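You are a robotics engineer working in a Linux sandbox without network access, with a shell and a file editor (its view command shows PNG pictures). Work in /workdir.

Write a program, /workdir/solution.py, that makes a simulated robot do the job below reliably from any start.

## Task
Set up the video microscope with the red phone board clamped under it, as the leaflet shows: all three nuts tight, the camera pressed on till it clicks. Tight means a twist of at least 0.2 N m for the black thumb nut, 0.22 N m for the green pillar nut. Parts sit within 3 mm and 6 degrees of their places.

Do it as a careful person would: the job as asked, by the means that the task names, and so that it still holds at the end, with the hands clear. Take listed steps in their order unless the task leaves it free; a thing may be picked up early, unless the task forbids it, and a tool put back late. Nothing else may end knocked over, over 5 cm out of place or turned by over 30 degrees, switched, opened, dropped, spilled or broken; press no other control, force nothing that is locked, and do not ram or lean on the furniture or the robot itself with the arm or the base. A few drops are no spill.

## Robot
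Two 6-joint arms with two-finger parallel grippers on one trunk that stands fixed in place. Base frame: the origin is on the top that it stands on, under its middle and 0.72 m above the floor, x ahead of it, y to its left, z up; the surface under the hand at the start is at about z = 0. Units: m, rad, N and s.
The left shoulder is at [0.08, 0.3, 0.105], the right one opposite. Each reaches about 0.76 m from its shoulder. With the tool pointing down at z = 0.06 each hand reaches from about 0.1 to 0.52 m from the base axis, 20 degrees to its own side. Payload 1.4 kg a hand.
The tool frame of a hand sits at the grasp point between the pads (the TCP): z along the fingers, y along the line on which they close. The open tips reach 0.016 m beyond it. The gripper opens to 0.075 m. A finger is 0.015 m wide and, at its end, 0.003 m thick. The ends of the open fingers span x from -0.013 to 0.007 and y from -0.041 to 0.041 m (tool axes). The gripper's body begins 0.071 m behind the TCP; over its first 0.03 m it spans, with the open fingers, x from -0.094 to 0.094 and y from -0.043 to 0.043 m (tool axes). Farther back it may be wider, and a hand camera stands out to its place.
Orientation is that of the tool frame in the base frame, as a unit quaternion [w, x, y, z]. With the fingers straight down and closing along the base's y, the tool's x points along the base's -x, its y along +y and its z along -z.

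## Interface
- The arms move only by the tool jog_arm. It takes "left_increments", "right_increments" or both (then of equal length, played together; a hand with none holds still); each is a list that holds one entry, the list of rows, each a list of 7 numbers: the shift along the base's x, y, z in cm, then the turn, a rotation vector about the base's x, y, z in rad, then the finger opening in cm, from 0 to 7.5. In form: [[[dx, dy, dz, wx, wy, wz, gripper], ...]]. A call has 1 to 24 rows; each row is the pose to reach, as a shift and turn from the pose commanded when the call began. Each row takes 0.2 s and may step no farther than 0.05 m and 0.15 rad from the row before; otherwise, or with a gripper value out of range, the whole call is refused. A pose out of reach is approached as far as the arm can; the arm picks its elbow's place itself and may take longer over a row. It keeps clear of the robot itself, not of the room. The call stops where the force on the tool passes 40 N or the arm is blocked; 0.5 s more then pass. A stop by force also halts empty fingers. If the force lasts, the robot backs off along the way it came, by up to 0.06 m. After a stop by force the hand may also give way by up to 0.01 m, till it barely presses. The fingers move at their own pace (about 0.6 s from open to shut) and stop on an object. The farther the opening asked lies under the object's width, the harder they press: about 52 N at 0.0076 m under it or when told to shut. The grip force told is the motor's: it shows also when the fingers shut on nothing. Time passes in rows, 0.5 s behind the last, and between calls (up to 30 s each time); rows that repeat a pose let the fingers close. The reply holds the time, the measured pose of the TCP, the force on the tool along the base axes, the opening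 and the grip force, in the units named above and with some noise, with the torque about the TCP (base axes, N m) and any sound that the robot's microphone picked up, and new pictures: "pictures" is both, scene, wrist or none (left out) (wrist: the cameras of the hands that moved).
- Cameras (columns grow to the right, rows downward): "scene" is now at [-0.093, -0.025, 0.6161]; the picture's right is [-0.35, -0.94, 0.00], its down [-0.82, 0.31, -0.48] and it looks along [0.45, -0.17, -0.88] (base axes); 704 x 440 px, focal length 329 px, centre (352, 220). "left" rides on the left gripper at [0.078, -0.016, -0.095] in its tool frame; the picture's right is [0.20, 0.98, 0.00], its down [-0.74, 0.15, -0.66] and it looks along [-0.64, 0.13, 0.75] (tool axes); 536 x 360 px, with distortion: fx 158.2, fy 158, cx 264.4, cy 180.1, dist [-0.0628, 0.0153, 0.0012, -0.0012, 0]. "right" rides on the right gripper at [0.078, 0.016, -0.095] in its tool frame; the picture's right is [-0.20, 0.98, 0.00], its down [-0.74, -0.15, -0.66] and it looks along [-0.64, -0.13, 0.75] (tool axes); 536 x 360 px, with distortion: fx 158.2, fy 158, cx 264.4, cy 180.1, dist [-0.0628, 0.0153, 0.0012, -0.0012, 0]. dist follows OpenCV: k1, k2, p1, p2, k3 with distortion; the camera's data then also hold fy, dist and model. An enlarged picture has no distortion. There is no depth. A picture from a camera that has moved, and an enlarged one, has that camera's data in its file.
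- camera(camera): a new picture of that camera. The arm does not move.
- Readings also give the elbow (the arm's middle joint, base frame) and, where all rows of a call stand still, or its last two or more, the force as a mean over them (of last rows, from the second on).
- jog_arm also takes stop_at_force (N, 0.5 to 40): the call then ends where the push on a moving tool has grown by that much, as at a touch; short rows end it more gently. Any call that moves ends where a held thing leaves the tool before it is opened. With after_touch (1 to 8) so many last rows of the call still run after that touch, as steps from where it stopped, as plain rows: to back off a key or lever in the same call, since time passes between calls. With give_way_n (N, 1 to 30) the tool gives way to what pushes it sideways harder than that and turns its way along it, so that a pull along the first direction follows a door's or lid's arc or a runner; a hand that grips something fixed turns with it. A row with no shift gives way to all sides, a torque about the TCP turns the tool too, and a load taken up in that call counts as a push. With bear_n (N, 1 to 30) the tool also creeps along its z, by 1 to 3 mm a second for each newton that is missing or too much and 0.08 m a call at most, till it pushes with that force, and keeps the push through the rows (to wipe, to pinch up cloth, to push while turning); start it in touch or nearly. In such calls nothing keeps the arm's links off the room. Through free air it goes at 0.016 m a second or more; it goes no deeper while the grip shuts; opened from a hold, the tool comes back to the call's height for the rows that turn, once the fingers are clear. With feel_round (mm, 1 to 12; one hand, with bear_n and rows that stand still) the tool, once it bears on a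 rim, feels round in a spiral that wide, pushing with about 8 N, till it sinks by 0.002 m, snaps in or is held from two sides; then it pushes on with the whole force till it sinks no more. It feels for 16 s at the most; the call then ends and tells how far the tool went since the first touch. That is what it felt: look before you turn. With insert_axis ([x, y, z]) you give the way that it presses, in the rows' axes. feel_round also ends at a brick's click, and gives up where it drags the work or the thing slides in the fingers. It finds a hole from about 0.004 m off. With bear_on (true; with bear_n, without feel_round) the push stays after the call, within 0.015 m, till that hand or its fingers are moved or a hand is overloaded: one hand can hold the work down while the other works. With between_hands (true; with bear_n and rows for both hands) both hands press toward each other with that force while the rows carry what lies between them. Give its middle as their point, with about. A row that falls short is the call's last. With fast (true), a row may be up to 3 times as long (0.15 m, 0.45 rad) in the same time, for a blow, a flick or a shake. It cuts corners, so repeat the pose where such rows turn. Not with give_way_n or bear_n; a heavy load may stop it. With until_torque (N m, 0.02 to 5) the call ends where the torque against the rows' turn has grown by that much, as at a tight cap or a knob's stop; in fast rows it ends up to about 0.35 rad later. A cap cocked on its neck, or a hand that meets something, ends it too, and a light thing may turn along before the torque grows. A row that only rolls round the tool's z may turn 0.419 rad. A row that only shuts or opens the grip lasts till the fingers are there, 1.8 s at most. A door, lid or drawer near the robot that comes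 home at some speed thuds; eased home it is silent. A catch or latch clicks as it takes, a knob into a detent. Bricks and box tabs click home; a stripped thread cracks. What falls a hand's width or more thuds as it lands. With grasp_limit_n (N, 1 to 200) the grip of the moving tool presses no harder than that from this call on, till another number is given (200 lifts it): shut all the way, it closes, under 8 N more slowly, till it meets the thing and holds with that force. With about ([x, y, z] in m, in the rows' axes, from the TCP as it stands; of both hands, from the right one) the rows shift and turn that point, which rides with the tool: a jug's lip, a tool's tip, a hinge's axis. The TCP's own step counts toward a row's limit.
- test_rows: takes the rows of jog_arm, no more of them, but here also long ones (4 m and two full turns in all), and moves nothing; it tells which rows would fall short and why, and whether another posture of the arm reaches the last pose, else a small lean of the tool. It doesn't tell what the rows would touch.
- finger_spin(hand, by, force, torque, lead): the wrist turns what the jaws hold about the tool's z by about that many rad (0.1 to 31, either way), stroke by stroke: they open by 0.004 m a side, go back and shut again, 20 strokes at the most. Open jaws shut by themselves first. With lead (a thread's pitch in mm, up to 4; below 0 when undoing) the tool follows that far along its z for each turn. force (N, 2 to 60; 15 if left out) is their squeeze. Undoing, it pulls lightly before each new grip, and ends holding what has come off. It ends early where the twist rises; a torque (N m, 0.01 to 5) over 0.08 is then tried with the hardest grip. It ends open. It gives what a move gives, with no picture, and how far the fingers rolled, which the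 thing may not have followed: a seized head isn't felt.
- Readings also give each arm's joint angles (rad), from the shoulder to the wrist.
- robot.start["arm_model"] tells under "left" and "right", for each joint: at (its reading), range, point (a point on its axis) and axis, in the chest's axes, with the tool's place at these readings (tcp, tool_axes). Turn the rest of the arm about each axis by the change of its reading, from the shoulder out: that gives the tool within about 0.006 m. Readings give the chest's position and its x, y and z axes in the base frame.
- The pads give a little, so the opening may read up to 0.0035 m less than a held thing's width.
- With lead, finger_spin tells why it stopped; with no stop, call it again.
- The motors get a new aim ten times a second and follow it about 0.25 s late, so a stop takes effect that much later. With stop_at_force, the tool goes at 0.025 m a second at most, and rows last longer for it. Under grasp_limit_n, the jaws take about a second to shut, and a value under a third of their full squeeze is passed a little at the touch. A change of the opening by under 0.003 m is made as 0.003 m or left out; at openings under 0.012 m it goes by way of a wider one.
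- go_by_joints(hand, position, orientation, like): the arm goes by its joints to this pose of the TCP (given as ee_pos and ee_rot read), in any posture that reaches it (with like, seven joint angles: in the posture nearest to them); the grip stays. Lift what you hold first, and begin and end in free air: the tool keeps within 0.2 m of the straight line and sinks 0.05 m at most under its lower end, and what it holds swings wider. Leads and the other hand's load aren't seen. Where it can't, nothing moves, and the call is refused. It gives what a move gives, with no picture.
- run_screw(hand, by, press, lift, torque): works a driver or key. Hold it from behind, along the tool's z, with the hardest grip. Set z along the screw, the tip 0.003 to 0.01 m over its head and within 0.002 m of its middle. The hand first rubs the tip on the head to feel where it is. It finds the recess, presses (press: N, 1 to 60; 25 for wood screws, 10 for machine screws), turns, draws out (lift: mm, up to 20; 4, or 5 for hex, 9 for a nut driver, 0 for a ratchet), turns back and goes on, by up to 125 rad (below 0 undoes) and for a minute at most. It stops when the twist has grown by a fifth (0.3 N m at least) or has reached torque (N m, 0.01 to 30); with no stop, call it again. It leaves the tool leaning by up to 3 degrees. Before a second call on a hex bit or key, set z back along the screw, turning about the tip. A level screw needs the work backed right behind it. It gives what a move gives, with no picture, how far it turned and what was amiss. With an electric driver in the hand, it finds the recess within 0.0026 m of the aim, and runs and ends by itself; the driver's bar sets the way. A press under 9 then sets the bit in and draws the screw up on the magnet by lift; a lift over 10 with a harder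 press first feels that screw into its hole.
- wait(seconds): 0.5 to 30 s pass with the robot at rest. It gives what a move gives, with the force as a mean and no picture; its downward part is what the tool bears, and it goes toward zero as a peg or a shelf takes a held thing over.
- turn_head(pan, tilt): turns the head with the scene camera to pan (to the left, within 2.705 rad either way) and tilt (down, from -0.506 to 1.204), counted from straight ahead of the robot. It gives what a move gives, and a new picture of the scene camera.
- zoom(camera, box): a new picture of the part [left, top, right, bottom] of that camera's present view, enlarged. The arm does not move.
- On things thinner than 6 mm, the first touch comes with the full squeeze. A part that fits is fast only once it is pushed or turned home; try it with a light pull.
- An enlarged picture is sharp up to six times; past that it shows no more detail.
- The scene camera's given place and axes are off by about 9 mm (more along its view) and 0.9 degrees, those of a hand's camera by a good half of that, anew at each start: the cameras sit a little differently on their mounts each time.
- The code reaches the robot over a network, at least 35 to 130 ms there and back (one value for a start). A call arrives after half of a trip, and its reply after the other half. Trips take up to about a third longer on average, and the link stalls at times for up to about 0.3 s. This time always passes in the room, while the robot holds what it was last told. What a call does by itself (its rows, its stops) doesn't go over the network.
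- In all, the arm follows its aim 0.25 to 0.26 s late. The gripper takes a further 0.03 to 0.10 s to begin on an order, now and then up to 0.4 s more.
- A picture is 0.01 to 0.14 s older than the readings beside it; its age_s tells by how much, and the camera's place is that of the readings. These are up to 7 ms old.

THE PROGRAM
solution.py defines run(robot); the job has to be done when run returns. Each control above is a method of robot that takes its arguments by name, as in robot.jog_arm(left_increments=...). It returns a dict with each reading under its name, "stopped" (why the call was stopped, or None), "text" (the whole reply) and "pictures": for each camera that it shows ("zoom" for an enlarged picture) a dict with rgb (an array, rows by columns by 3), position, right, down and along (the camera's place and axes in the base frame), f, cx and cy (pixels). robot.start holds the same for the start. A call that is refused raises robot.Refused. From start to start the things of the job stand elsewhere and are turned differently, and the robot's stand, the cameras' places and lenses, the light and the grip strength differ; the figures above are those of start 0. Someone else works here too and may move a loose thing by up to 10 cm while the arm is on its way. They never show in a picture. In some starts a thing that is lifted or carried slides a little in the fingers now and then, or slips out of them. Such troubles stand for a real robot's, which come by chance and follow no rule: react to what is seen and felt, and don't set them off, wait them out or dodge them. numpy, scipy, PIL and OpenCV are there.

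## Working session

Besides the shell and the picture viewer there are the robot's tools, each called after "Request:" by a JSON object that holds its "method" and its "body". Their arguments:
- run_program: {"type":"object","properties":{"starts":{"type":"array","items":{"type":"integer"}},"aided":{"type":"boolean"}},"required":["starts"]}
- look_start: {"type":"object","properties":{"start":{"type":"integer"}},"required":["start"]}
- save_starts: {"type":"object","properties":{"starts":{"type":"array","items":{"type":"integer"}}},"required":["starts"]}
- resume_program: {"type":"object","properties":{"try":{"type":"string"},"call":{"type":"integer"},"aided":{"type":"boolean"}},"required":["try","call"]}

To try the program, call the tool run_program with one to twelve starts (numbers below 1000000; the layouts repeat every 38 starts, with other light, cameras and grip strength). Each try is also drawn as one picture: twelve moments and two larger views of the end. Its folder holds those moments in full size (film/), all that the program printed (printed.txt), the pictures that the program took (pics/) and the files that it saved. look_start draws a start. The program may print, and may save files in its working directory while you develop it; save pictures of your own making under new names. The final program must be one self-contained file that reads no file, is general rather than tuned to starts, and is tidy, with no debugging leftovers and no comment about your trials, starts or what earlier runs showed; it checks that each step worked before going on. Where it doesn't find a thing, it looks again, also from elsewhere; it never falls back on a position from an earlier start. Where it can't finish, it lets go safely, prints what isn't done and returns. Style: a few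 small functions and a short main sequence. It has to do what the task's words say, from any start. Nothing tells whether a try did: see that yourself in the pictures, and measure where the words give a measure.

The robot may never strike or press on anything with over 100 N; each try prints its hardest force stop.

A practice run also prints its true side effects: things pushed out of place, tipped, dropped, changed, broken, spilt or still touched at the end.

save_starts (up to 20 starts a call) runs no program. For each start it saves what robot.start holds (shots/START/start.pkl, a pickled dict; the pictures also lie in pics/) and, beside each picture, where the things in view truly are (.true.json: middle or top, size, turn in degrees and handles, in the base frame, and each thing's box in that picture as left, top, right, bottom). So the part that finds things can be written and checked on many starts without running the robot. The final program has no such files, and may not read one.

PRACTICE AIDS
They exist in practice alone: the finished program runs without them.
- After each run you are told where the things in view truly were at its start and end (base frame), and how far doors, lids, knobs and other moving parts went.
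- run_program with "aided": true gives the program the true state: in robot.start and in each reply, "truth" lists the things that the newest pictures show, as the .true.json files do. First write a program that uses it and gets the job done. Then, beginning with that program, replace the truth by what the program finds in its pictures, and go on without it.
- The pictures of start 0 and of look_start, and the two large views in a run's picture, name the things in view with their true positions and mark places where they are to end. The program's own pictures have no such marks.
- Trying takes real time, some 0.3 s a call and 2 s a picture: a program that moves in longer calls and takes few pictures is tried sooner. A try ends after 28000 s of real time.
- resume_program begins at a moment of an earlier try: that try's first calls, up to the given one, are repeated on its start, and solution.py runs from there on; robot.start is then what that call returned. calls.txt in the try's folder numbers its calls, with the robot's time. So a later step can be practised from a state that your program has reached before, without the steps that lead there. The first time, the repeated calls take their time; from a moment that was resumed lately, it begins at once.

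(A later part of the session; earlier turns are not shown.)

```bash
cd /workdir; cat dev/src/30_kin.py dev/src/40_belief.py dev/src/50_arm.py
```

```text
# ---------------------------------------------------------------- kinematics

SIDE = {'left': 1, 'right': -1}
UPPER_ARM, FOREARM, FOREARM_BEND, WRIST, HAND = 264.0, 252.2, 0.2405, 74.0, np.array([44.0, 0.0, 166.3])
Q_LOW = np.array([-2.58, -1.535, 0.035, -1.535, -1.535, -2.059])
Q_HIGH = np.array([2.58, 2.059, 3.054, 1.535, 1.535, 2.059])


def links(hand, q):
    """The shoulder, elbow, wrist and hand points, and the tool's pose, at these joint angles."""
    R = rz(q[0])
    shoulder = np.array([60, 300 * SIDE[hand], 105]) + 20 * R[:, 0]
    elbow = shoulder + UPPER_ARM * (R @ ry(q[1])[:, 2])
    wrist = elbow + FOREARM * (R @ ry(q[1] + q[2] - FOREARM_BEND)[:, 2])
    R = R @ ry(q[1] + q[2] + q[3])
    root = wrist + WRIST * R[:, 2]
    R = R @ rx(q[4]) @ rz(q[5])
    return shoulder, elbow, wrist, root, pose(root + R @ HAND, R)


def fk(hand, q):
    return links(hand, q)[4]


def ik(hand, T):
    """Joint angles for that tool pose (limits are not checked), or None out of reach."""
    w = T[:3, 3] - T[:3, :3] @ HAND - (60, 300 * SIDE[hand], 105)
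    turn = math.atan2(w[1], w[0])
    M = rz(-turn) @ T[:3, :3]
    pitch = math.atan2(M[0, 2], M[2, 2]) % (2 * PI)
    out, up = math.hypot(w[0], w[1]) - 20 - WRIST * math.sin(pitch), w[2] - WRIST * math.cos(pitch)
    c = (out * out + up * up - UPPER_ARM ** 2 - FOREARM ** 2) / (2 * UPPER_ARM * FOREARM)
    if abs(c) > 1:
        return None
    bend = math.acos(c)
    lean = math.atan2(out, up) - math.atan2(FOREARM * math.sin(bend), UPPER_ARM + FOREARM * c)
    bend += FOREARM_BEND
    return np.array([turn, lean, bend, pitch - lean - bend, -math.asin(np.clip(M[1, 2], -1, 1)), math.atan2(M[1, 0], M[1, 1])])


def jacobian(hand, q):
    """The tool's move (shift, turn) for each joint's turn."""
    shoulder, elbow, wrist, root, T = links(hand, q)
    R = rz(q[0])
    axes = np.array([UP, R[:, 1], R[:, 1], R[:, 1], R @ ry(q[1] + q[2] + q[3])[:, 0], T[:3, 2]])
    points = np.array([shoulder - 20 * R[:, 0], shoulder, elbow, wrist, root, root])
    return np.c_[np.cross(axes, T[:3, 3] - points), axes].T


# ---------------------------------------------------------------- what is known, and how well

def lever(r):
    """Turns a rigid move about one point into the same move about a point r farther on."""
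    return np.block([[np.eye(3), np.cross(r, np.eye(3))], [np.zeros((3, 3)), np.eye(3)]])


def both(R):
    return np.kron(np.eye(2), R)


def spread(shift, turn):
    """The covariance of a move with those errors, each one number or three."""
    return np.diag(np.r_[np.broadcast_to(shift, 3), np.broadcast_to(turn, 3)] ** 2)


class Belief:
    """A Kalman filter over the errors of the joint readings, of the cameras' mounts and of all things' poses."""
    SIZE = 6 * 32

    def __init__(self):
        self.P, self.owners, self.used = np.zeros((self.SIZE, self.SIZE)), [], 0

    def claim(self, owner, cov):
        slot = slice(self.used, self.used + len(cov))
        self.P[slot, slot], self.used = cov, slot.stop
        self.owners.append(owner)
        return slot

    def observe(self, H, info, pull):
        """Takes in a measurement of H x, given as its information and that times its deviation."""
        gain = self.P @ H.T @ np.linalg.inv(np.eye(len(H)) + info @ H @ self.P @ H.T)
        change = gain @ pull
        self.P = self.P - gain @ info @ H @ self.P
        self.P = (self.P + self.P.T) / 2
        for owner in self.owners:
            owner.nudge(change[owner.slot])

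    def fade(self, slot, kept, cov):
        """Keeps only that share of what is known in the slot, and adds new doubt."""
        self.P[slot] *= np.reshape(kept, (-1, 1))
        self.P[:, slot] *= kept
        self.P[slot, slot] += cov


class Frame:
    """An uncertain pose that rides on a parent frame (None: the base)."""

    def __init__(self, belief, parent, local, cov):
        self.belief, self.parent, self.local, self.slot = belief, parent, local, belief.claim(self, cov)

    @property
    def T(self):
        return self.local if self.parent is None else self.parent.T @ self.local

    def nudge(self, change):
        self.local = moved(self.local, change)

    def slope(self, other=None):
        """How its pose moves with each of the filter's unknowns, in the base frame or as seen from another."""
        H = np.zeros((6, Belief.SIZE))
        H[:, self.slot] = np.eye(6) if self.parent is None else both(self.parent.T[:3, :3])
        for frame, sign in ((self.parent, 1), (other, -1)):
            if frame is not None:
                H += sign * lever(self.T[:3, 3] - frame.T[:3, 3]) @ frame.slope()
        return H

    def doubt(self, other=None):
        H = self.slope(other)
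        return H @ self.belief.P @ H.T

    def loosen(self, cov):
        self.belief.fade(self.slot, 1.0, cov)

    def put(self, parent, T, cov):
        """Forgets where it was."""
        self.parent, self.local = parent, T if parent is None else inv(parent.T) @ T
        self.belief.fade(self.slot, 0.0, cov)

    def attach(self, parent):
        """From now on it rides on that frame."""
        back, A = np.eye(4) if parent is None else inv(parent.T), np.eye(Belief.SIZE)
        A[self.slot] = both(back[:3, :3]) @ self.slope(parent)
        self.belief.P = A @ self.belief.P @ A.T
        self.parent, self.local = parent, back @ self.T


# ---------------------------------------------------------------- arms and cameras

# How far the joints may be from their readings: for good, in one posture, and after one move.
JOINT_ERROR = np.array([[15, 15, 18, 35, 35, 50], [4, 4, 5, 6, 6, 6], [1.5, 0.6, 0.6, 1, 1.5, 2]]) / 1000
PARKED = np.array([0.0, -0.7, 1.55, 0.6, 0.0, 0.0])
STIFFNESS = np.array([80, 80, 80, 10, 10, 10]) * 1000.0                # of the joints, in N mm per rad
MOST_SAG = np.array([4, 25, 20, 60, 40, 30]) / 1000
SHAKE = 0.011, -0.009, 0.007, -0.005, 0.0035, -0.002, 0, 0
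WIDE_OPEN, FULL_SQUEEZE = 75.0, 200


class Stopped(Trouble):
    """A move ended before its last row."""


class Arm:
    """One arm. Its poses and joint angles are true ones, as far as they are known, not those that it reads."""

    def __init__(self, robot, belief, hand):
        self.robot, self.belief, self.hand = robot, belief, hand
        self.errors, self.slot = np.zeros(18), belief.claim(self, np.diag(JOINT_ERROR.ravel() ** 2))
        self.held, self.held_width, self.clicked, self.foot = None, 0.0, False, pose((60, 300 * SIDE[hand], 0))
        self.read(robot.start)
        self.aim, self.sag, self.opening = self.reading, np.zeros(6), WIDE_OPEN
        self.camera = Camera(robot, belief, hand, self, spread(4.5, 0.006))

    def read(self, reply):
        j, mirror = reply[self.hand + '_joint angles'], -SIDE[self.hand]
        q = np.array([mirror * j[0], j[1], j[3], j[4], mirror * (j[5] - PI / 2), mirror * j[6]])
        J, miss = jacobian(self.hand, q)[:3], 1000 * np.array(reply[self.hand + '_ee_pos']) - fk(self.hand, q)[:3, 3]
        self.reading = q + J.T @ np.linalg.solve(J @ J.T + np.eye(3) * 200 ** 2, miss)
        self.width = 1000 * reply[self.hand + '_width']
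        self.clicked |= any(line.startswith('heard') and ('snap' in line or 'click' in line) for line in reply.get('text', '').split('\n'))

    @property
    def offset(self):
        return self.errors.reshape(3, 6).sum(0)

    @property
    def q(self):
        return self.reading + self.offset

    @property
    def T(self):
        return fk(self.hand, self.q)

    @property
    def target(self):
        """Where the joints would come to rest if nothing held them back."""
        return self.aim + self.offset - self.sag

    @property
    def aimed(self):
        return fk(self.hand, self.target)

    def nudge(self, change):
        self.errors = self.errors + change

    def slope(self):
        H = np.zeros((6, Belief.SIZE))
        H[:, self.slot] = np.tile(jacobian(self.hand, self.q), 3)
        return H

    def leeway(self, q):
        """How far the joints are from their ends."""
        return min((q - self.offset - Q_LOW).min(), (Q_HIGH - q + self.offset).min())

    def nimble(self, q):
        """Whether the arm is well away from its ends, from full stretch, and from having its hand over its own foot."""
        return self.leeway(q) > 0.015 and q[2] > 0.44 and (links(self.hand, q)[3] - links(self.hand, q)[0]) @ rz(q[0])[:, 0] > 25

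    def solve(self, T, margin=0.02):
        q = ik(self.hand, T)
        return q if q is not None and self.leeway(q) > margin and q[2] > 0.45 else None

    def eased(self, T, point):
        """The pose T, leant a little about that point if the wrist does not bend far enough for it."""
        q = ik(self.hand, T)
        excess = 0 if q is None else q[3] - self.offset[3] - Q_HIGH[3] + 0.03
        for lean in np.arange(0.02, 0.17, 0.02) if 0 < excess < 0.3 else ():
            leant = pose(point, rot(-lean * rz(q[0])[:, 1])) @ pose(-point) @ T
            if self.solve(leant, 0.03) is not None:
                return leant
        return T

    def take(self, reply):
        """Takes in the readings after a move."""
        before = self.reading
        self.read(reply)
        kept = np.repeat([1, math.exp(-(norm(self.reading - before) / 0.6) ** 2), 0], 6)
        self.errors *= kept
        self.belief.fade(self.slot, kept, np.diag(JOINT_ERROR.ravel() ** 2 * (1 - kept ** 2)))

    def send(self, path, **options):
        """Runs through these joint angles, one row each."""
        for start in range(0, len(path), 24):
            aims, begin = [q - self.offset + self.sag for q in path[start:start + 24]], fk(self.hand, self.aim)
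            rows = [[*map(float, gap(begin, fk(self.hand, q)) * (0.1, 0.1, 0.1, 1, 1, 1)), self.opening / 10] for q in aims]
            try:
                reply = self.robot.jog_arm(**{self.hand + '_increments': [rows]}, **options)
            except self.robot.Refused as refusal:
                raise Trouble(f'a move was refused: {refusal}') from refusal
            self.take(reply)
            self.aim = aims[-1]
            stop = reply['stopped'] or 'out of reach' in reply['text'] and 'a pose was out of reach'
            if stop:
                self.aim = self.reading
                self.take(self.robot.wait(seconds=1.0))
            if self.held and not self.opening and self.width < self.held_width - 5:
                lost, self.held = self.held, None
                lost.attach(None)
                lost.found = False
                raise Trouble(f'the {lost.name} slipped out of the fingers')
            if stop:
                raise Stopped(stop)

    def along(self, T, step=25.0, turn=0.1, start=None):
        """Joint angles on the straight line to T."""
        start = self.aimed if start is None else start
        way = gap(start, T)
        count = int(max(norm(way[:3]) / step, norm(way[3:]) / turn)) + 1
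        path = [self.solve(moved(start, way * (k + 1) / count), -0.01) for k in range(count)]
        if any(q is None for q in path):
            raise Trouble('a pose is out of reach')
        return path

    def line(self, T, step=25.0, **options):
        self.send(self.along(T, step), **options)

    def swing(self, *stops):
        """Goes straight in joint angles from each stop to the next, slowing down at each."""
        path = [self.target]
        for stop in stops:
            steps = joint_steps(self.hand, path[-1], stop, 32.0, 0.13)
            path += [(3 * steps[0] + steps[1]) / 4, *steps[1:-1], (steps[-2] + 3 * stop) / 4, stop]
        self.send(path[1:])

    def shake(self, q):
        """A dying shake about q, which keeps friction from leaving an error; it moves the tool as little as can be."""
        J = jacobian(self.hand, q)[:3] * np.array([[1], [1], [2]])
        signs = min(product((1, -1), (1.3,), (1.3, -1.3), *[(1, -1)] * 3), key=lambda s: norm(J @ s))
        return [q + size * np.array(signs) for size in SHAKE]

    def settle(self, T, within):
        """Goes to T through free air, and allows from then on for the sag that shows there."""
        for _ in range(3):
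            path = self.along(T, 12.0)
            self.send(path + self.shake(path[-1]))
            miss = gap(self.T, T)
            if max(norm(miss[:3] / within), norm(miss[3:]) / (0.01 * np.max(within))) < 1:
                break
            self.sag = np.clip(self.sag + 0.8 * (path[-1] - self.q), -MOST_SAG, MOST_SAG)

    def pushing(self, T, point, force):
        """The joint angles to aim at, for the tool to stand at T and push that point straight down with that force."""
        q = self.along(T, start=T)[0]
        return q - force * (lever(point - T[:3, 3]) @ jacobian(self.hand, q))[2] / STIFFNESS

    def relax(self):
        """Stops pushing."""
        self.line(self.T, 6.0)

    def grip(self, opening, squeeze=FULL_SQUEEZE):
        self.opening, self.sag = opening, np.zeros(6)
        with suppress(Stopped):
            self.send([self.target] * (3 if squeeze == FULL_SQUEEZE else 8), grasp_limit_n=squeeze)

    def bodies(self, q):
        """The arm at those joint angles, as shapes with their poses; the fingers come first, the foot last."""
        shoulder, elbow, _, _, T = links(self.hand, q)
        return [(fingers(round(self.width), 1.5), T), (PALM, T), (FORE_LINK, pose(elbow, rz(q[0]) @ ry(q[1] + q[2]))),
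                (UPPER_LINK, pose(shoulder, rz(q[0]) @ ry(q[1]))), (FOOT, self.foot)]

    def balls(self, q, opening):
        """Balls that fill the arm at those joint angles, six for its links first."""
        _, elbow, wrist, _, T = links(self.hand, q)
        hand = hand_balls(round(opening), -16 * SIDE[self.hand])
        return np.r_[np.c_[np.linspace(elbow, wrist, 6), np.linspace(55, 42, 6)], np.c_[apply(T, hand[:, :3]), hand[:, 3]]]


def joint_steps(hand, a, b, step, turn):
    """Joint angles from a to b, close enough that the tool goes and turns no farther than that between two."""
    speeds = [jacobian(hand, a + (b - a) * share) @ (b - a) for share in (0, 0.25, 0.5, 0.75, 1)]
    count = max(max(norm(v[:3]) / step, norm(v[3:]) / turn, np.abs(b - a).max() / 0.2) for v in speeds)
    return list(np.linspace(a, b, int(count) + 2))


class Camera(Frame):
    def __init__(self, robot, belief, name, parent, cov):
        self.robot, self.name, self.lens = robot, name, robot.start['pictures'][name]
        super().__init__(belief, parent, inv(parent.T) @ told_pose(self.lens), cov)
        self.size = np.array(self.lens['rgb'].shape[1::-1])

    def pixels(self, points):
        """Where the points lie in its whole picture."""
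        v = apply(inv(self.T), points)
        v = np.clip(v[:, :2] / np.maximum(v[:, 2:], 1.0), -2, 2)
        k1, k2 = self.lens['dist'][:2] if 'dist' in self.lens else (0, 0)
        r2 = dots(v, v)[:, None]
        return v * (1 + k1 * r2 + k2 * r2 ** 2) * self.lens['f'] + (self.lens['cx'], self.lens['cy'])

    def recall(self, view):
        view.T = self.T

    def enlarge(self, corner, size):
        box = [int(round(v)) for v in (*corner, *(corner + size))]
        return self.robot.zoom(camera=self.name, box=box)['pictures']['zoom']

    def zoom(self, points, margin=8.0):
        """An enlarged picture of the points."""
        pixels = np.clip(self.pixels(points), 0, self.size)
        lo, hi = pixels.min(0), pixels.max(0)
        margin *= self.lens['f'] / norm(np.mean(points, 0) - self.T[:3, 3])
        size = self.size * np.clip(((hi - lo + 2 * margin) / self.size).max(), 1 / 6, 0.8)
        return View(self.enlarge(np.clip((lo + hi - size) / 2, 0, self.size - size), size), self.T)


class Head(Camera):
    """The scene camera; it rides on the pose that the robot tells for it."""

    def __init__(self, robot, belief):
        self.told = told_pose(robot.start['pictures']['scene'])
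        super().__init__(robot, belief, 'scene', Frame(belief, None, self.told, spread(0, 0)), spread(8.0, 0.012))

    def turn(self, pan, tilt=1.0):
        picture = self.robot.turn_head(pan=pan, tilt=tilt)['pictures']['scene']
        self.parent.local = self.told = told_pose(picture)
        self.loosen(spread(0.2, 0.0005))
        return picture

    def mosaic(self, pan, points, times=3):
        """The whole view at that pan, pieced together from enlarged pictures where the points lie."""
        whole = self.turn(pan)
        rgb = cv2.resize(np.ascontiguousarray(whole['rgb']), None, fx=times, fy=times)
        whole = dict(whole, rgb=rgb, **{key: whole[key] * times for key in ('f', 'cx', 'cy')})
        pixels, tile = self.pixels(points), self.size / times
        for cell in np.unique(pixels[((pixels > 0) & (pixels < self.size)).all(1)] // tile, axis=0):
            part = self.enlarge(np.clip(cell * tile - 2, 0, self.size - tile - 4), tile + 4)
            k, (x, y), (width, height) = whole['f'] / part['f'], (cell * self.size).astype(int), self.size
            M = np.c_[np.eye(2) * k, [whole[c] - 0.5 - k * (part[c] - 0.5) - at for c, at in (('cx', x), ('cy', y))]]
            piece, plain = cv2.warpAffine(part['rgb'], M, (width, height), borderMode=cv2.BORDER_REPLICATE), rgb[y:y + height, x:x + width]
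            plain[:] = np.minimum(piece * (plain.mean((0, 1)) / piece.mean((0, 1))), 255)
        return View(whole, self.T)

    def recall(self, view):
        """Takes the head to stand as it did for that view."""
        self.parent.local = view.told
        view.T = self.T

    def face(self, point):
        """Turns to the point, unless that is well in view."""
        self.parent.local = self.told
        if np.abs(self.pixels(point[None])[0] / self.size - 0.5).max() > 0.33:
            way = point - self.T[:3, 3]
            self.turn(math.atan2(way[1], way[0]), float(np.clip(math.atan2(-way[2], norm(way[:2])), 0.6, 1.15)))
```

```bash
cd /workdir; cat dev/src/60_bench.py dev/src/80_survey.py
```

```text
# ---------------------------------------------------------------- the bench: things, looking and finding a way

ROUND = 24                                        # the symmetry given to round things
ON_TABLE = spread((25, 25, 0.1), (0.001, 0.001, 0.2))
MODEL_ERROR = spread(0.12, 0.003)


class Thing(Frame):
    """Something with a shape. It lies at height rest till it is moved, and looks the same after each 1/symmetry turn."""

    def __init__(self, belief, name, shape, symmetry=1, rest=0.0):
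        super().__init__(belief, None, pose(), spread(0, 0))
        self.name, self.shape, self.symmetry, self.rest = name, shape, symmetry, rest
        self.found = self.mapped = self.seated = False

    @property
    def middle(self):
        return apply(self.T, self.shape.middle)

    @property
    def corners(self):
        return apply(self.T, self.shape.corners)

    def turns(self):
        return [pose(R=rz(2 * PI * k / self.symmetry)) for k in range(self.symmetry)]


class Clutter:
    """How far points are from whatever else stands about: all that could lie behind pixels which don't show bare mat."""
    CELL, CORNER, COUNT = 10.0, np.array([-400.0, -1100.0, 0.0]), (140, 220, 72)

    def __init__(self, surveys):
        floor = np.stack(np.meshgrid(*map(np.arange, self.COUNT[:2]), 0, indexing='ij'), -1)[:, :, 0] * self.CELL + self.CORNER
        free, mat = np.zeros((*floor.shape[:2], 30), bool), np.zeros(floor.shape[:2], bool)
        for survey in surveys:
            survey.camera.recall(survey.view)
            bare = cv2.morphologyEx(survey.mat.astype(np.uint8), cv2.MORPH_OPEN, np.ones((7, 7))) > 0
            clear = cv2.morphologyEx((bare | survey.covered).astype(np.uint8), cv2.MORPH_CLOSE, np.ones((5, 5))) > 0
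            for level in reversed(range(free.shape[2])):
                pixels = survey.view.project(floor + UP * level * self.CELL)
                inside = survey.view.inside(pixels)
                free[..., level] |= inside & (survey.lookup(clear, pixels) | survey.lookup(survey.robot, pixels) & (floor[..., 0] < 150))
            mat |= inside & survey.lookup(bare, pixels)
        labels, _ = ndimage.label(ndimage.binary_opening(mat))
        rows = np.argwhere(labels == np.bincount(labels[labels > 0]).argmax())
        table = cv2.fillConvexPoly(np.zeros(mat.shape, np.uint8), cv2.convexHull(np.r_[rows, rows * (0, 1)][:, ::-1].astype(np.int32)), 1)
        height = np.where(free.any(2), np.minimum((free.argmax(2) + 1) // 2, 8), self.COUNT[2])
        height[floor[..., 0] < 20] = 0
        self.set_heights(ndimage.median_filter(np.where(table, height, self.COUNT[2]), 2))

    def set_heights(self, height):
        self.height, self.room = height, np.full(self.COUNT, np.inf, np.float32)
        for level in np.unique(height[height > 0]):
            aside, above = ndimage.distance_transform_edt(height < level), np.maximum(np.arange(self.COUNT[2]) - level + 1, 0)
            self.room = np.minimum(self.room, self.CELL * np.hypot(aside[..., None], above, dtype=np.float32))

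    def distance(self, points):
        return ndimage.map_coordinates(self.room, ((points - self.CORNER) / self.CELL).T, order=1, mode='nearest')


class Bench:
    def __init__(self, robot):
        self.robot, self.belief = robot, Belief()
        self.arms = [Arm(robot, self.belief, hand) for hand in SIDE]
        self.head = Head(robot, self.belief)
        self.plan = None
        self.things, self.surveys, self.clutter, self.chance = [], [], None, np.random.default_rng(0)
        self.jaws, self.stand = Thing(self.belief, 'fingers', None), self.add(Thing(self.belief, 'stand', STAND))

    def add(self, thing):
        self.things.append(thing)
        return thing

    @property
    def parts(self):
        return [thing for thing in self.things if isinstance(thing, Part)]

    def scene(self, *without):
        return [(thing.shape, thing.T) for thing in self.things if thing.found and thing not in without]

    def robot_bodies(self):
        return [body for arm in self.arms for body in arm.bodies(arm.q)] + [MAST]

    def see(self, view, camera, thing, slack=None, least=0.45, others=None):
        """Fits the thing to the view and learns from that; tells whether it is there. slack is how far it may have slipped."""
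        view.T = camera.T
        if others is None:
            others = self.scene(thing) + (self.robot_bodies() if camera is self.head else camera.parent.bodies(camera.parent.q)[:1])
        doubt = thing.doubt(camera) + MODEL_ERROR
        fit = locate(view, thing.shape, thing.T, doubt, others)
        if slack is not None and fit.score < 0.85:
            axes = both(np.eye(3) if thing.parent is None else thing.parent.T[:3, :3])
            far = locate(view, thing.shape, thing.T, doubt + axes @ slack @ axes.T, others)
            if far.score > max(fit.score + 0.15, 0.6) and far.count > max(0.5 * fit.count, 20):
                fit = far
        surprise = gap(thing.T, fit.T)
        if slack is not None and fit.score > 0.6 and surprise @ np.linalg.solve(doubt, surprise) > 16:
            thing.loosen(slack)
        return fit.count >= 12 and fit.score >= least and self.learn(camera, thing, fit)

    def learn(self, camera, thing, fit):
        """Takes in a fit, allowing for a model that is a little off, most of all in the distance that its size tells."""
        carry, sight = lever(fit.T[:3, 3] - fit.middle), np.r_[fit.middle - camera.T[:3, 3], 0, 0, 0] * 0.12 / thing.shape.radius
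        soften = np.linalg.inv(np.eye(6) + fit.info @ (carry @ MODEL_ERROR @ carry.T + np.outer(sight, sight)))
        self.belief.observe(thing.slope(camera), soften @ fit.info, soften @ (fit.pull + fit.info @ gap(thing.T, fit.T)))
        return True

    def look(self, camera, things, slack=None, points=None):
        """Takes one picture of the things and gives those that it shows. The last of them may have slipped by slack."""
        points = np.concatenate([thing.corners for thing in things]) if points is None else points
        if camera is self.head:
            camera.face(points.mean(0))
        view = camera.zoom(points, 8.0 if slack is None else 16.0)
        return [thing for thing in things if self.see(view, camera, thing, slack if thing is things[-1] else None)]

    def clearance(self, arm, path, opening, load=None, without=()):
        """The least room round the arm, and round a load (points in the tool frame), at each of these joint angles."""
        balls = np.array([arm.balls(q, opening) for q in path])
        if load is not None:
            balls = np.concatenate([balls, [np.c_[apply(fk(arm.hand, q), load), np.zeros(len(load))] for q in path]], 1)
        radius = balls[..., 3] + np.minimum(0.3 * balls[..., 3], 5)
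        room = np.minimum(balls[..., 2] + 6, self.clutter.distance(balls[..., :3].reshape(-1, 3)).reshape(radius.shape) + 6) - radius
        other = self.arms[arm is self.arms[0]]
        own, others = [(FOOT_ZONE, arm.foot), (FOOT, arm.foot), MAST], [(FOOT_ZONE, other.foot), (COLUMN_ZONE, other.foot), *other.bodies(PARKED)]
        for bodies, extra in ((self.scene(*without), 0), (own, 4), (others, 7)):
            for shape, T in bodies:
                local = apply(inv(T), balls[..., :3])
                near = ((local > shape.lo - radius[..., None] - 40) & (local < shape.hi + radius[..., None] + 40)).all(-1)
                room[near] = np.minimum(room[near], shape.distance(local[near]) - radius[near] - extra)
        for k, q in enumerate(path):
            upper = apply(inv(pose(links(arm.hand, q)[0], rz(q[0]) @ ry(q[1]))), balls[k, 6:, :3])
            room[k, 6:] = np.minimum(room[k, 6:], UPPER_LINK.distance(upper) - radius[k, 6:] - 6)
        return np.minimum(room.min(1), 40)

    def travel(self, arm, q, opening=None):
        """Takes the arm to those joint angles, with the other one out of the way. The fingers only move in free air."""
        self.park(self.arms[arm is self.arms[0]])
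        if opening not in (None, arm.opening):
            self.swing(arm, Route(self, arm, arm.target).climb(arm.target)[-1])
            arm.grip(opening)
        self.swing(arm, q)

    def park(self, arm):
        if np.abs(arm.q - PARKED).max() > 0.15:
            self.swing(arm, PARKED)

    def swing(self, arm, q):
        for _ in range(3):
            try:
                return arm.swing(*Route(self, arm, q).find())
            except Stopped as stop:
                print(f'The {arm.hand} arm was held up: {stop}')
        raise Trouble(f'the {arm.hand} arm does not get through')


class Route:
    """The search for a way along which an arm, with what it holds, can swing to a goal."""

    def __init__(self, bench, arm, goal):
        self.bench, self.arm, self.ends = bench, arm, [arm.target, goal]
        self.load = None if arm.held is None else apply(arm.held.local, arm.held.shape.sketch)
        self.chance, self.checked, self.ample = bench.chance, {}, 22
        self.tight = self.room(self.ends) - 2

    def room(self, path):
        arm = self.arm
        room = self.bench.clearance(arm, path, arm.width if arm.held else max(arm.width, arm.opening), self.load, [arm.held])
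        return np.where([arm.nimble(q) for q in path], room, np.minimum(room, 0))

    def tips(self, path):
        return np.array([fk(self.arm.hand, q)[:3, 3] for q in path])

    def free(self, path):
        """Where there is room enough; near its ends the way may be as tight as they are."""
        away = np.linalg.norm(self.tips(path)[:, None] - self.tips(self.ends), axis=2)
        return self.room(path) > np.minimum((self.tight + self.ample / 150 * away).min(1), self.ample)

    def climb(self, q):
        """Short steps from q toward ever more room."""
        steps = []
        for _ in range(10):
            J = jacobian(self.arm.hand, q) * np.array([[1], [1], [1], [160], [160], [160]])
            tries = q + (unit(self.chance.normal(size=(40, 6)) + (0, 0, 1, 0, 0, 0)) * 22) @ J @ np.linalg.inv(J.T @ J + 900 * np.eye(6))
            room = self.room(tries)
            q = tries[room.argmax()]
            steps.append(q)
            if room.max() > 34:
                break
        return steps

    def shortest(self, nodes):
        """The shortest chain of nodes from the first to the second with all its links free, or None."""
        spots = np.c_[np.array(nodes) * (60, 60, 60, 60, 60, 40), self.tips(nodes)]
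        cost = np.linalg.norm(spots[:, None] - spots, axis=2) ** 1.05 + 40
        while True:
            for (a, b), free in self.checked.items():
                cost[a, b] = cost[b, a] = cost[a, b] if free else np.inf
            before, chain = dijkstra(cost, indices=1, return_predecessors=True)[1], [0]
            if before[0] < 0 or len(self.checked) > 900:
                return None
            while chain[-1] != 1:
                chain.append(before[chain[-1]])
            for link in zip(chain, chain[1:]):
                if link not in self.checked:
                    self.checked[link] = self.free(joint_steps(self.arm.hand, nodes[link[0]], nodes[link[1]], 12.0, 0.1)).all()
                if not self.checked[link]:
                    break
            else:
                return [nodes[k] for k in chain[1:]]

    def find(self):
        nodes = list(self.ends)
        for attempt, self.ample in enumerate((22, 22, 22, 15, 15, 10, 10)):
            stops, self.checked = [], {link: free for link, free in self.checked.items() if free or attempt not in (3, 5)}
            for end in self.ends:
                steps = self.climb(end)
                tucked = np.r_[steps[-1][0], -0.45, 1.2, 1.2, 0, steps[-1][5]]
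                stops += steps + [steps[-1] + share * (tucked - steps[-1]) - (0, rise, 0, 0, 0, 0) + self.chance.normal(0, 0.1 * attempt, 6)
                                  for share in (0, 0.2, 0.45, 0.9) for rise in (0, 0.15, 0.35) if share or rise]
            nodes += [q for q, free in zip(stops, self.free(stops)) if free]
            way = self.shortest(nodes)
            if way:
                return way
        raise Trouble('there is no clear way for the arm')


# ---------------------------------------------------------------- getting to know the bench

SURE, DOUBTFUL = 0.42, 0.2                        # merits of a sighting


def rise(arm):
    """Takes a hand from where it starts up and back over its own foot."""
    (x, y, _), path, T = arm.T[:3, 3], [], arm.T
    for height, tilt in ((135, 0.05), (175, 0.2), (220, 0.38), (290, 0.65)):
        start, T = T, pose((x, y, height), ry(PI - tilt))
        path += arm.along(T, start=start)
    arm.send(path)
    arm.swing(PARKED)


def mark(thing, surveys):
    for survey in surveys:
        survey.camera.recall(survey.view)
        survey.explain(thing.shape, thing.T)


def sight(bench, thing, survey):
    """The best fit of the thing in a wide view, as it would lie on the table, with its merit."""
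    survey.camera.recall(survey.view)
    return *survey.find(thing.shape, pose((0, 0, thing.rest)), thing.symmetry, bench.scene(thing) + survey.bodies), survey


def adopt(bench, thing, fit, survey):
    """Takes the thing to be where the fit says; if it is new, it and its holder are entered in the first surveys."""
    survey.camera.recall(survey.view)
    thing.put(None, pose((*fit.T[:2, 3], thing.rest), rz(yaw_of(fit.T))), ON_TABLE)
    thing.found = bench.learn(survey.camera, thing, fit)
    if not thing.mapped:
        for other in bench.surveys:
            other.camera.recall(other.view)
            if other is not survey and survey in bench.surveys:
                bench.see(other.view, other.camera, thing, least=0.6)
        thing.mapped = True
        mark(thing, bench.surveys)
        if thing.rest:
            holder = bench.add(Thing(bench.belief, 'holder', HOLDER if thing.shape is MONITOR else BLOCK, 2))
            holder.put(thing, lifted(thing.T, -thing.rest), spread(0.5, 0.005))
            holder.attach(None)
            holder.found = True
            mark(holder, bench.surveys)


def survey_table(bench):
    """Looks for the stand and all parts, the coloured and the large ones first, and maps what else stands about."""
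    bench.surveys = [Survey(bench.head, bench.head.mosaic(pan, TABLE_GRID), bench.robot_bodies()) for pan in (0.5, -0.6)]
    for thing in sorted(bench.things, key=lambda t: (t is not bench.stand, np.ptp(t.shape.solids[0].colour) < 60, -t.shape.radius)):
        merit, *find = max((sight(bench, thing, survey) for survey in bench.surveys), key=lambda find: find[0])
        if merit > SURE:
            adopt(bench, thing, *find)
    bench.clutter = Clutter(bench.surveys)


def see_fingers(bench, arm):
    """Learns how the hand's camera sits from a picture of the fingers."""
    jaws = bench.jaws
    jaws.shape = fingers(round(arm.width, 1))
    jaws.put(arm, arm.T, spread(0.1, 0.001))
    return bench.see(arm.camera.zoom(jaws.corners[jaws.shape.corners[:, 2] > -50]), arm.camera, jaws, least=0.35, others=[])


def outlooks(bench, arm, point):
    """Joint angles, all in free air, at which the hand's camera has the point before it; the nearest first."""
    choices = []
    for q in bench.chance.uniform((-1.7, -0.5, 0.6, -0.2, -0.6, -1.2), (1.7, 1.0, 2.2, 1.3, 0.6, 1.2), (6000, 6)):
        T = fk(arm.hand, q)
        x, y, z = apply(inv(T @ arm.camera.local), point)
        if 110 < T[2, 3] < 260 and T[2, 2] < -0.5 and abs(x) < 0.7 * z and abs(y) < 0.45 * z and arm.nimble(q):
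            choices.append((norm((x, y, z)), q))
    choices = [q for _, q in sorted(choices, key=lambda choice: choice[0])[:150]]
    return [q for q in choices if bench.clearance(arm, [q], WIDE_OPEN)[0] > 38][:40]


def calibrate(bench):
    """Learns where the hands and cameras truly are, from unlike views of the stand and of the fingers."""
    bench.look(bench.head, [bench.stand])
    for arm in bench.arms:
        see_fingers(bench, arm)
        choices, visited = outlooks(bench, arm, bench.stand.middle), []
        for _ in choices[:4]:
            visited.append(max(choices, key=lambda q: min((norm(q - other) for other in visited), default=0)))
            bench.travel(arm, visited[-1])
            bench.look(arm.camera, [bench.stand])
            see_fingers(bench, arm)
    bench.clutter = Clutter(bench.surveys)


def in_sight(bench, arm, q, points):
    """Which of the points nothing hides from the hand's camera at those joint angles."""
    eye = (fk(arm.hand, q) @ arm.camera.local)[:3, 3]
    return cast(bench.scene() + arm.bodies(q)[:1], eye, unit(points - eye))[0] > np.linalg.norm(points - eye, axis=1)


def peer(bench, interest):
    """A hand's view of the patch of table that is of most interest; what it shows is of no more interest after."""
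    near = np.linalg.norm(TABLE_GRID[interest > 0, None] - TABLE_GRID[interest > 0], axis=2) < 70
    rows = np.flatnonzero(interest)[near[np.argmax(near @ interest[interest > 0])]]
    points, options = TABLE_GRID[rows] + 5 * UP, []
    for arm in bench.arms:
        for q in outlooks(bench, arm, points.mean(0)):
            shown = in_sight(bench, arm, q, points)
            options.append((shown @ interest[rows] / (300 + norm(fk(arm.hand, q)[:3, 3] - points.mean(0))), arm, q, shown))
    interest[rows] /= 2
    if options:
        _, arm, q, shown = max(options, key=lambda option: option[0])
        interest[rows[shown]] = 0
        bench.travel(arm, q, WIDE_OPEN)
        yield Survey(arm.camera, arm.camera.zoom(points, 50), bench.robot_bodies())


def wide_views(bench, place, interest):
    """Ever more views of the table: round that place, then all over, then into the places that stay of interest."""
    head, way = bench.head, place - bench.head.T[:3, 3]
    near = TABLE_GRID[np.linalg.norm((TABLE_GRID - place)[:, :2], axis=1) < 150]
    for arm in bench.arms:
        if len(near) and arm.T[2, 3] < 300:
            yield Survey(arm.camera, arm.camera.zoom(near), bench.robot_bodies())
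        bench.park(arm)
    for pan, points in ((math.atan2(way[1], way[0]), near), (0.7, TABLE_GRID), (-0.8, TABLE_GRID)):
        yield Survey(head, head.mosaic(pan, points), bench.robot_bodies())
    for _ in range(10):
        if interest.any():
            yield from peer(bench, interest)


def find_again(bench, thing):
    """Searches for a thing that was hidden, moved or dropped. What is hidden or doubtful gets a closer look."""
    place = thing.middle if thing.mapped else np.mean([other.middle for other in bench.things if other.found], 0)
    nearness = 1 / (1 + (np.linalg.norm((TABLE_GRID - place)[:, :2], axis=1) / (120 if thing.mapped else 400)) ** 2)
    vacant = np.min([shape.distance(apply(inv(T), TABLE_GRID + 3 * UP)) for shape, T in bench.scene() + bench.robot_bodies()], 0) > 8
    interest = nearness * vacant * (bench.clutter.distance(TABLE_GRID + 100 * UP) > 15) * (TABLE_GRID[:, 0] > 0)
    doubtful = np.zeros(len(TABLE_GRID), bool)
    for survey in wide_views(bench, place, interest):
        for other in bench.things:
            if other.found:
                mark(other, [survey])
        merit, fit, _ = sight(bench, thing, survey)
        if merit > SURE:
            adopt(bench, thing, fit, survey)
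            bench.clutter = Clutter(bench.surveys)
            return
        if survey.camera is bench.head:
            pixels = survey.view.project(TABLE_GRID)
            interest *= doubtful | ~survey.view.inside(pixels) | survey.lookup(survey.covered | survey.robot, pixels)
            if merit > DOUBTFUL:
                there = np.linalg.norm((TABLE_GRID - apply(fit.T, thing.shape.middle))[:, :2], axis=1) < 35
                doubtful, interest[there] = doubtful | there, 8 * merit * nearness[there]
    raise Trouble(f'the {thing.name} is not to be found')
```

```bash
cd /workdir; cat dev/src/70_plan.py
```

```text
# ---------------------------------------------------------------- choosing a hand and a grasp

TILTS = np.radians([-60, -50, -40, -30, -20, -10, 0, 10, 20, 30, 40, 45, 50, 55, 60, 70])
PAD = np.array([(x, 0, z) for x in np.linspace(-7, 7, 8) for z in np.linspace(-8, TIP, 17)])
STANDOFF = 32.0                                   # how far the hand stays back before and after a grasp


@dataclass(frozen=True)
class Pinch:
    """Where a part can be held: between faces that far apart across a level direction, with the tips down to low."""
    width: float
    low: float
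    high: float
    across: float = 0.0
    at: tuple = (0.0, 0.0)
    cost: float = 0.0
    squeeze: float = FULL_SQUEEZE

    def tool(self, side, tilt):
        """The tool's pose in the part's frame; its fingers lean by tilt about the line on which they close."""
        R = rz(self.across + side * PI / 2) @ ry(PI - tilt)
        pad = PAD @ R.T
        bottom = pad[:, 2].min()
        middle = pad[pad[:, 2] - bottom < self.high - self.low].mean(0)
        return pose((self.at[0] - middle[0], self.at[1] - middle[1], self.low - bottom), R)


@dataclass
class Seat:
    """Where a part belongs on a host. It meets its guide entry mm higher, fits it closely from snug mm, and may be let go below let_go mm."""
    host: Thing
    local: np.ndarray
    entry: float
    snug: float
    let_go: float = 0.0
    twist: float = 0.0
    click: bool = False

    @property
    def T(self):
        return self.host.T @ self.local


class Part(Thing):
    def __init__(self, belief, name, shape, symmetry, pinches, seat, rest=0.0):
        super().__init__(belief, name, shape, symmetry, rest)
        self.pinches, self.seat, self.loose = pinches, seat, bool(seat.twist or seat.click)
        self.failed, self.origin, self.in_reach = [], None, False

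    @property
    def miss(self):
        """Its offset from its seat."""
        return self.T[:3, 3] - self.seat.T[:3, 3]

    @property
    def near_seat(self):
        return (self.seat.host.seated or self.seat.host.shape is STAND) and norm(self.miss[:2]) < 12 and self.miss[2] > -6

    @property
    def engaged(self):
        """Whether it is well on its guide."""
        return self.near_seat and norm(self.miss[:2]) < 5 and self.miss[2] < self.seat.snug - 3.2


@dataclass
class Plan:
    """One move of a part, from where it lies to its seat or to a stopover."""
    part: Part
    arm: Arm
    pinch: Pinch
    grasp: np.ndarray                             # the tool's pose in the part's frame
    cost: float
    skew: float = 0.0                             # by how much the closing fingers have to turn the part
    pick_turn: np.ndarray = None                  # which of the part's like sides faces the hand, where it lies
    seat_turn: np.ndarray = None                  # and on its seat
    drop: float = 0.0                             # how far above the seat the hand has to let go
    sweep: float = 0.0                            # how far it can turn a nut clockwise from there
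    stopover: np.ndarray = None                   # where on the table the part is to go instead

    @property
    def approach(self):
        """The tool's pose in the part's frame before the fingers close."""
        pivot = pose((*self.pinch.at, 0))
        return pivot @ pose(R=rz(self.skew)) @ inv(pivot) @ self.grasp

    @property
    def opening(self):
        return min(self.pinch.width + 13 + 50 * abs(self.skew), WIDE_OPEN)

    @property
    def goal(self):
        return self.part.seat.T @ self.seat_turn

    def like(self, other):
        return self.arm is other.arm and self.pinch is other.pinch and norm(gap(self.grasp, other.grasp)[3:]) < 0.2


def backed(T, distance):
    return T @ pose((0, 0, -distance))


def strain(bench, arm, poses, opening, without=()):
    """A cost for taking the tool through these poses; infinite if it can't be done."""
    path = [arm.solve(T) for T in poses]
    if any(q is None for q in path):
        return np.inf
    room = bench.clearance(arm, [ik(arm.hand, lifted(T, 2.0)) if T[2, 3] < 60 else q for T, q in zip(poses, path)], opening, without=without).min()
    leeway, stretch = min(arm.leeway(q) for q in path), min(q[2] for q in path)
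    if room < 0.5:
        return np.inf
    return max(0, 1 - room / 6) + max(0, 1 - leeway / 0.15) + max(0, 0.9 - stretch) + 0.2 * abs(path[0][4]) + 0.05 * abs(path[0][5])


def pick_cost(bench, plan, T, without=()):
    """A cost for taking the part from that pose, or for setting it down there."""
    tool = T @ plan.approach
    return strain(bench, plan.arm, [tool, backed(tool, STANDOFF / 2), backed(tool, STANDOFF), lifted(tool, STANDOFF)], plan.opening, without)


def seat_cost(bench, plan, T):
    """A cost for setting the part down at T from above, and the height at which it has to be let go."""
    seat, tool, opening = plan.part.seat, lifted(T @ plan.grasp, max(-plan.pinch.low, 0)), plan.pinch.width + 8
    hover = [plan.arm.eased(lifted(tool, height), T[:3, 3] + UP * height) for height in (seat.entry + 6, seat.entry + 14)]
    entering = strain(bench, plan.arm, [lifted(tool, seat.snug + 4), *hover], opening, [plan.part])
    for drop in np.arange(0, seat.let_go + 0.1, 12) if entering < np.inf else ():
        low = lifted(tool, drop)
        cost = strain(bench, plan.arm, [low, backed(low, STANDOFF), lifted(tool, (drop + seat.entry) / 2)], opening, [plan.part])
        if cost < np.inf:
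            return max(entering, cost) + 0.012 * drop, drop
    return np.inf, 0.0


def cheapest(plans):
    return sorted((plan for plan in plans if plan.cost < np.inf), key=lambda plan: plan.cost)


def grasps(bench, part):
    """Ways to hold the part; upright ones are liked better, and those that went wrong before less."""
    plans = [Plan(part, arm, pinch, pinch.tool(side, tilt), pinch.cost + (0.5 * tilt if tilt > 0 else -2 * tilt))
             for arm, pinch, side, tilt in product(bench.arms, part.pinches, (1, -1)[:1 + part.symmetry % 2], TILTS)]
    return cheapest(replace(plan, cost=plan.cost + 0.6 * sum(map(plan.like, part.failed))) for plan in plans)


def seatings(bench, part):
    """All ways to hold the part that let a hand set it on its seat."""
    plans = grasps(bench, part)
    for plan in plans:
        costs, drops = np.array([seat_cost(bench, plan, part.seat.T @ turn) for turn in part.turns()]).T
        best, cost = costs.argmin(), costs.min()
        if part.seat.twist:
            cost, best, steps = min((costs[np.arange(k - n, k + 1)].mean() + 4 / n, k, n) for k in range(ROUND) for n in range(2, 9))
            plan.sweep = steps * 2 * PI / ROUND
        plan.seat_turn, plan.drop = part.turns()[best], drops[best]
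        plan.cost += cost
    return cheapest(plans)


def picks(bench, plans, count=1, without=()):
    """The best few of these plans for their part as it lies."""
    best = []
    for plan in plans:
        if len(best) == count and plan.cost > best[-1].cost:
            break
        part, ways = plan.part, []
        for skew in (0, 0.25, -0.25, 0.45, -0.45)[:1 if part.symmetry == ROUND else 3 if part.rest else 5]:
            if not ways:
                skewed = [replace(plan, skew=skew, pick_turn=turn, cost=plan.cost + 6 * abs(skew)) for turn in part.turns()]
                ways = cheapest(replace(way, cost=way.cost + pick_cost(bench, way, part.T @ way.pick_turn, without)) for way in skewed)
        best = cheapest(best + ways[:1])[:count]
    return best


@contextmanager
def foreseen(bench, part):
    """The bench as it will be when the part's turn has come."""
    earlier = {other: (other.parent, other.local, other.found) for other in bench.parts[:bench.parts.index(part)] if not other.seated}
    for other in earlier:
        other.parent, other.local, other.found = other.seat.host, other.seat.local, True
    yield
    for other, state in earlier.items():
        other.parent, other.local, other.found = state


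def free_spots(bench, part):
    """Poses for the part on open table, the handiest first."""
    grid = np.stack(np.meshgrid(np.arange(0, 640, 10), np.arange(-600, 600, 10), 10.0, indexing='ij'), -1).reshape(-1, 3)
    fixed = bench.scene(part) + [(FOOT_ZONE, arm.foot) for arm in bench.arms] + [MAST]
    room = np.min([bench.clutter.distance(grid)] + [shape.distance(apply(inv(T), grid)) for shape, T in fixed], 0).reshape(64, 120)
    places, spots = grid[(np.abs(grid[:, 0] - 320) < 200) & (np.abs(grid[:, 1]) < 480)] * (1, 1, 0), []
    for turn in np.arange(0, 2 * PI / part.symmetry - 0.01, PI / 6):
        T = pose(R=rz(turn)) @ pose(-part.shape.middle * (1, 1, 0))
        cells = np.round((places[:, None] + apply(T, part.shape.sketch) - grid[0]) / 10).astype(int)
        least = room[cells[..., 0], cells[..., 1]].min(1)
        merit = np.where(least > 17, np.minimum(least, 50) - 0.06 * np.linalg.norm(places - (280, 0, 0), axis=1), -np.inf)
        for _ in range(16):
            best = merit.argmax()
            spots.append((merit[best], pose(places[best]) @ T))
            merit[np.linalg.norm(places - places[best], axis=1) < 70] = -np.inf
    return [T for merit, T in sorted(spots, key=lambda spot: -spot[0]) if merit > -np.inf]


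def setting_down(bench, plans, T):
    """The best of these plans for setting their part down at T."""
    part = plans[0].part
    ways = [replace(plan, skew=0, seat_turn=turn) for plan in plans for turn in part.turns()[::max(part.symmetry // 8, 1)]]
    cost, k = min((way.cost + pick_cost(bench, way, T @ way.seat_turn, [part]), k) for k, way in enumerate(ways))
    return replace(ways[k], cost=cost, skew=plans[k * len(plans) // len(ways)].skew, stopover=T)


def stopover(bench, part, most=np.inf):
    """A plan to move the part to a place from which it can be seated for less than most, or else to any handy place."""
    holds = grasps(bench, part)
    firsts = cheapest(way for arm in bench.arms for way in picks(bench, [plan for plan in holds if plan.arm is arm], 6))
    spots, best = free_spots(bench, part) if firsts else [], None
    with foreseen(bench, part):
        plans = seatings(bench, part)
        plans = [plan for arm in bench.arms for plan in [p for p in plans if p.arm is arm][:4]]
        onward = [min(setting_down(bench, plans, T).cost if plans else 9, 9) + k / len(spots) / 2 for k, T in enumerate(spots)]
    for k in np.argsort(onward):
        if onward[k] < most and norm(gap(part.T, spots[k]) * (1, 1, 1, 0, 0, 100 / part.symmetry)) > 40:
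            first = setting_down(bench, firsts, spots[k])
            if onward[k] + first.cost / 3 < most:
                most, best = onward[k] + first.cost / 3, first
    return best


def hindrances(bench, part):
    """The fewest loose parts that have to go before a hand can get at this one."""
    others = [other for other in bench.parts if other.found and not other.seated and other is not part and other.shape is not BOARD]
    others = sorted((other for other in others if norm(other.middle - part.middle) < 300), key=lambda other: -other.shape.radius)
    for other in list(others):
        if picks(bench, grasps(bench, part), without=[o for o in others if o is not other]):
            others.remove(other)
    return others if picks(bench, grasps(bench, part), without=others) else []


def way_out(bench, part, depth=2):
    """A plan to move the part aside or, if it is hemmed in, one that is in its way."""
    plan = None if part.shape is BOARD else stopover(bench, part)
    for other in hindrances(bench, part) if depth and not plan else ():
        plan = plan or way_out(bench, other, depth - 1)
    return plan


def shut_in(bench, part):
    """Whether the part will be much harder to get at when its turn has come than it is now."""
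    now = picks(bench, grasps(bench, part))
    with foreseen(bench, part):
        then = picks(bench, grasps(bench, part))
    return bool(now) and (not then or then[0].cost > now[0].cost + 0.6)


def choose(bench, part):
    """The next move toward getting the part onto its seat."""
    for later in bench.parts[bench.parts.index(part) + 1:] if part.shape is BRACKET else ():
        if later.found and not later.in_reach:
            later.in_reach = True
            if shut_in(bench, later) and (plan := stopover(bench, later)):
                return plan
    plans = seatings(bench, part)
    if not plans:
        raise Hopeless(f'no hand can reach the place of the {part.name}')
    if part.loose and part.engaged:
        return replace(plans[0], pick_turn=pose(R=rz(yaw_of(plans[0].goal) - yaw_of(part.T))))
    for direct in picks(bench, plans):
        awkward = direct.cost > plans[0].cost + 1.6 and part.shape is not BOARD
        return awkward and stopover(bench, part, direct.cost - 1.0) or direct
    if plan := way_out(bench, part):
        return plan
    raise Hopeless(f'no hand can take the {part.name} as it lies')


def add_kit(bench):
    """Enters the parts, in the order of the leaflet."""
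    def part(name, shape, symmetry, pinches, host, place, entry, snug=None, turn=0.0, rest=0.0, **fastening):
        seat = Seat(host, pose(place, rz(turn)), entry, snug or entry, **fastening)
        return bench.add(Part(bench.belief, name, shape, symmetry, pinches, seat, rest))

    def on_pillar(name, shape, symmetry, pinches, z):
        return part(name, shape, symmetry, pinches, stand, (PILLAR_X, 0, z), PILLAR_TOP - z, 173 - z, let_go=max(155 - z, 0))

    def by_ring(width, high):
        return [Pinch(width, 2, high, across, (-PILLAR_X, 0), 1.2) for across in np.radians([45, 67, 90, 113, 135])]

    stand = bench.stand
    cradle = part('teal cradle', CRADLE, 2, [Pinch(56, 0.6, 5, squeeze=9)], stand, (0, 0, 16), 5)
    part('red phone board', BOARD, 1, [Pinch(40, -1.5, 1.7)], cradle, (0, 0, 5), 2, rest=8)
    sides = ('left', STUD_Y, 0), ('right', -STUD_Y, PI)
    for side, y, turn in sides:
        part(f'{side} gold clamp', CLAMP, 1, [Pinch(20, 1, 8), Pinch(49, 2, 8, PI / 2, (0, -0.5), 0.3)], stand, (0, y, 22.6), STUD_TOP - 22.6, turn=turn)
    for side, y, _ in sides:
        part(f'{side} thumb nut', THUMB_NUT, ROUND, [Pinch(26.2, 5, 15)], stand, (0, y, 30.6), 13, twist=0.2)
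    on_pillar('long spacer', LONG_SPACER, 4, [Pinch(30, 37, 55), Pinch(30, 10, 55)], 16)
    on_pillar('ring lamp', LAMP, 1, [Pinch(30, 4, 22, PI / 2), *by_ring(58, 16)], 71)
    on_pillar('orange spacer', SHORT_SPACER, 4, [Pinch(30, 3, 20)], 93)
    focus = on_pillar('focus arm', FOCUS_ARM, 1, [Pinch(30, 22, 40, PI / 2, (3, 0)), *by_ring(52, 18)], 113)
    bracket = on_pillar('monitor bracket', BRACKET, 1, [Pinch(30, 2, 24), *[Pinch(20.8, 2, 24, 0, (0, -y), y / 120) for y in (45, 85)]], 153)
    part('washer', WASHER, ROUND, [Pinch(32, 0.4, 5)], stand, (PILLAR_X, 0, 177), PILLAR_TOP - 177)
    part('green nut', PILLAR_NUT, ROUND, [Pinch(34.2, 5, 15)], stand, (PILLAR_X, 0, 182), 13, twist=0.22)
    lens = part('zoom lens', LENS, ROUND, [Pinch(44, 44, 66)], focus, (-PILLAR_X, 0, -17), 35)
    part('blue camera', CAMERA, ROUND, [Pinch(44, 8, 36)], lens, (0, 0, 75.5), 10.5, click=True)
    part('monitor', MONITOR, 1, [Pinch(14, low, 78, 0, (0, y), 0.004 * abs(y)) for low in (55, 24) for y in (0, 35, -35)],
         bracket, (0, -84.3, 5), 19, rest=4)
```

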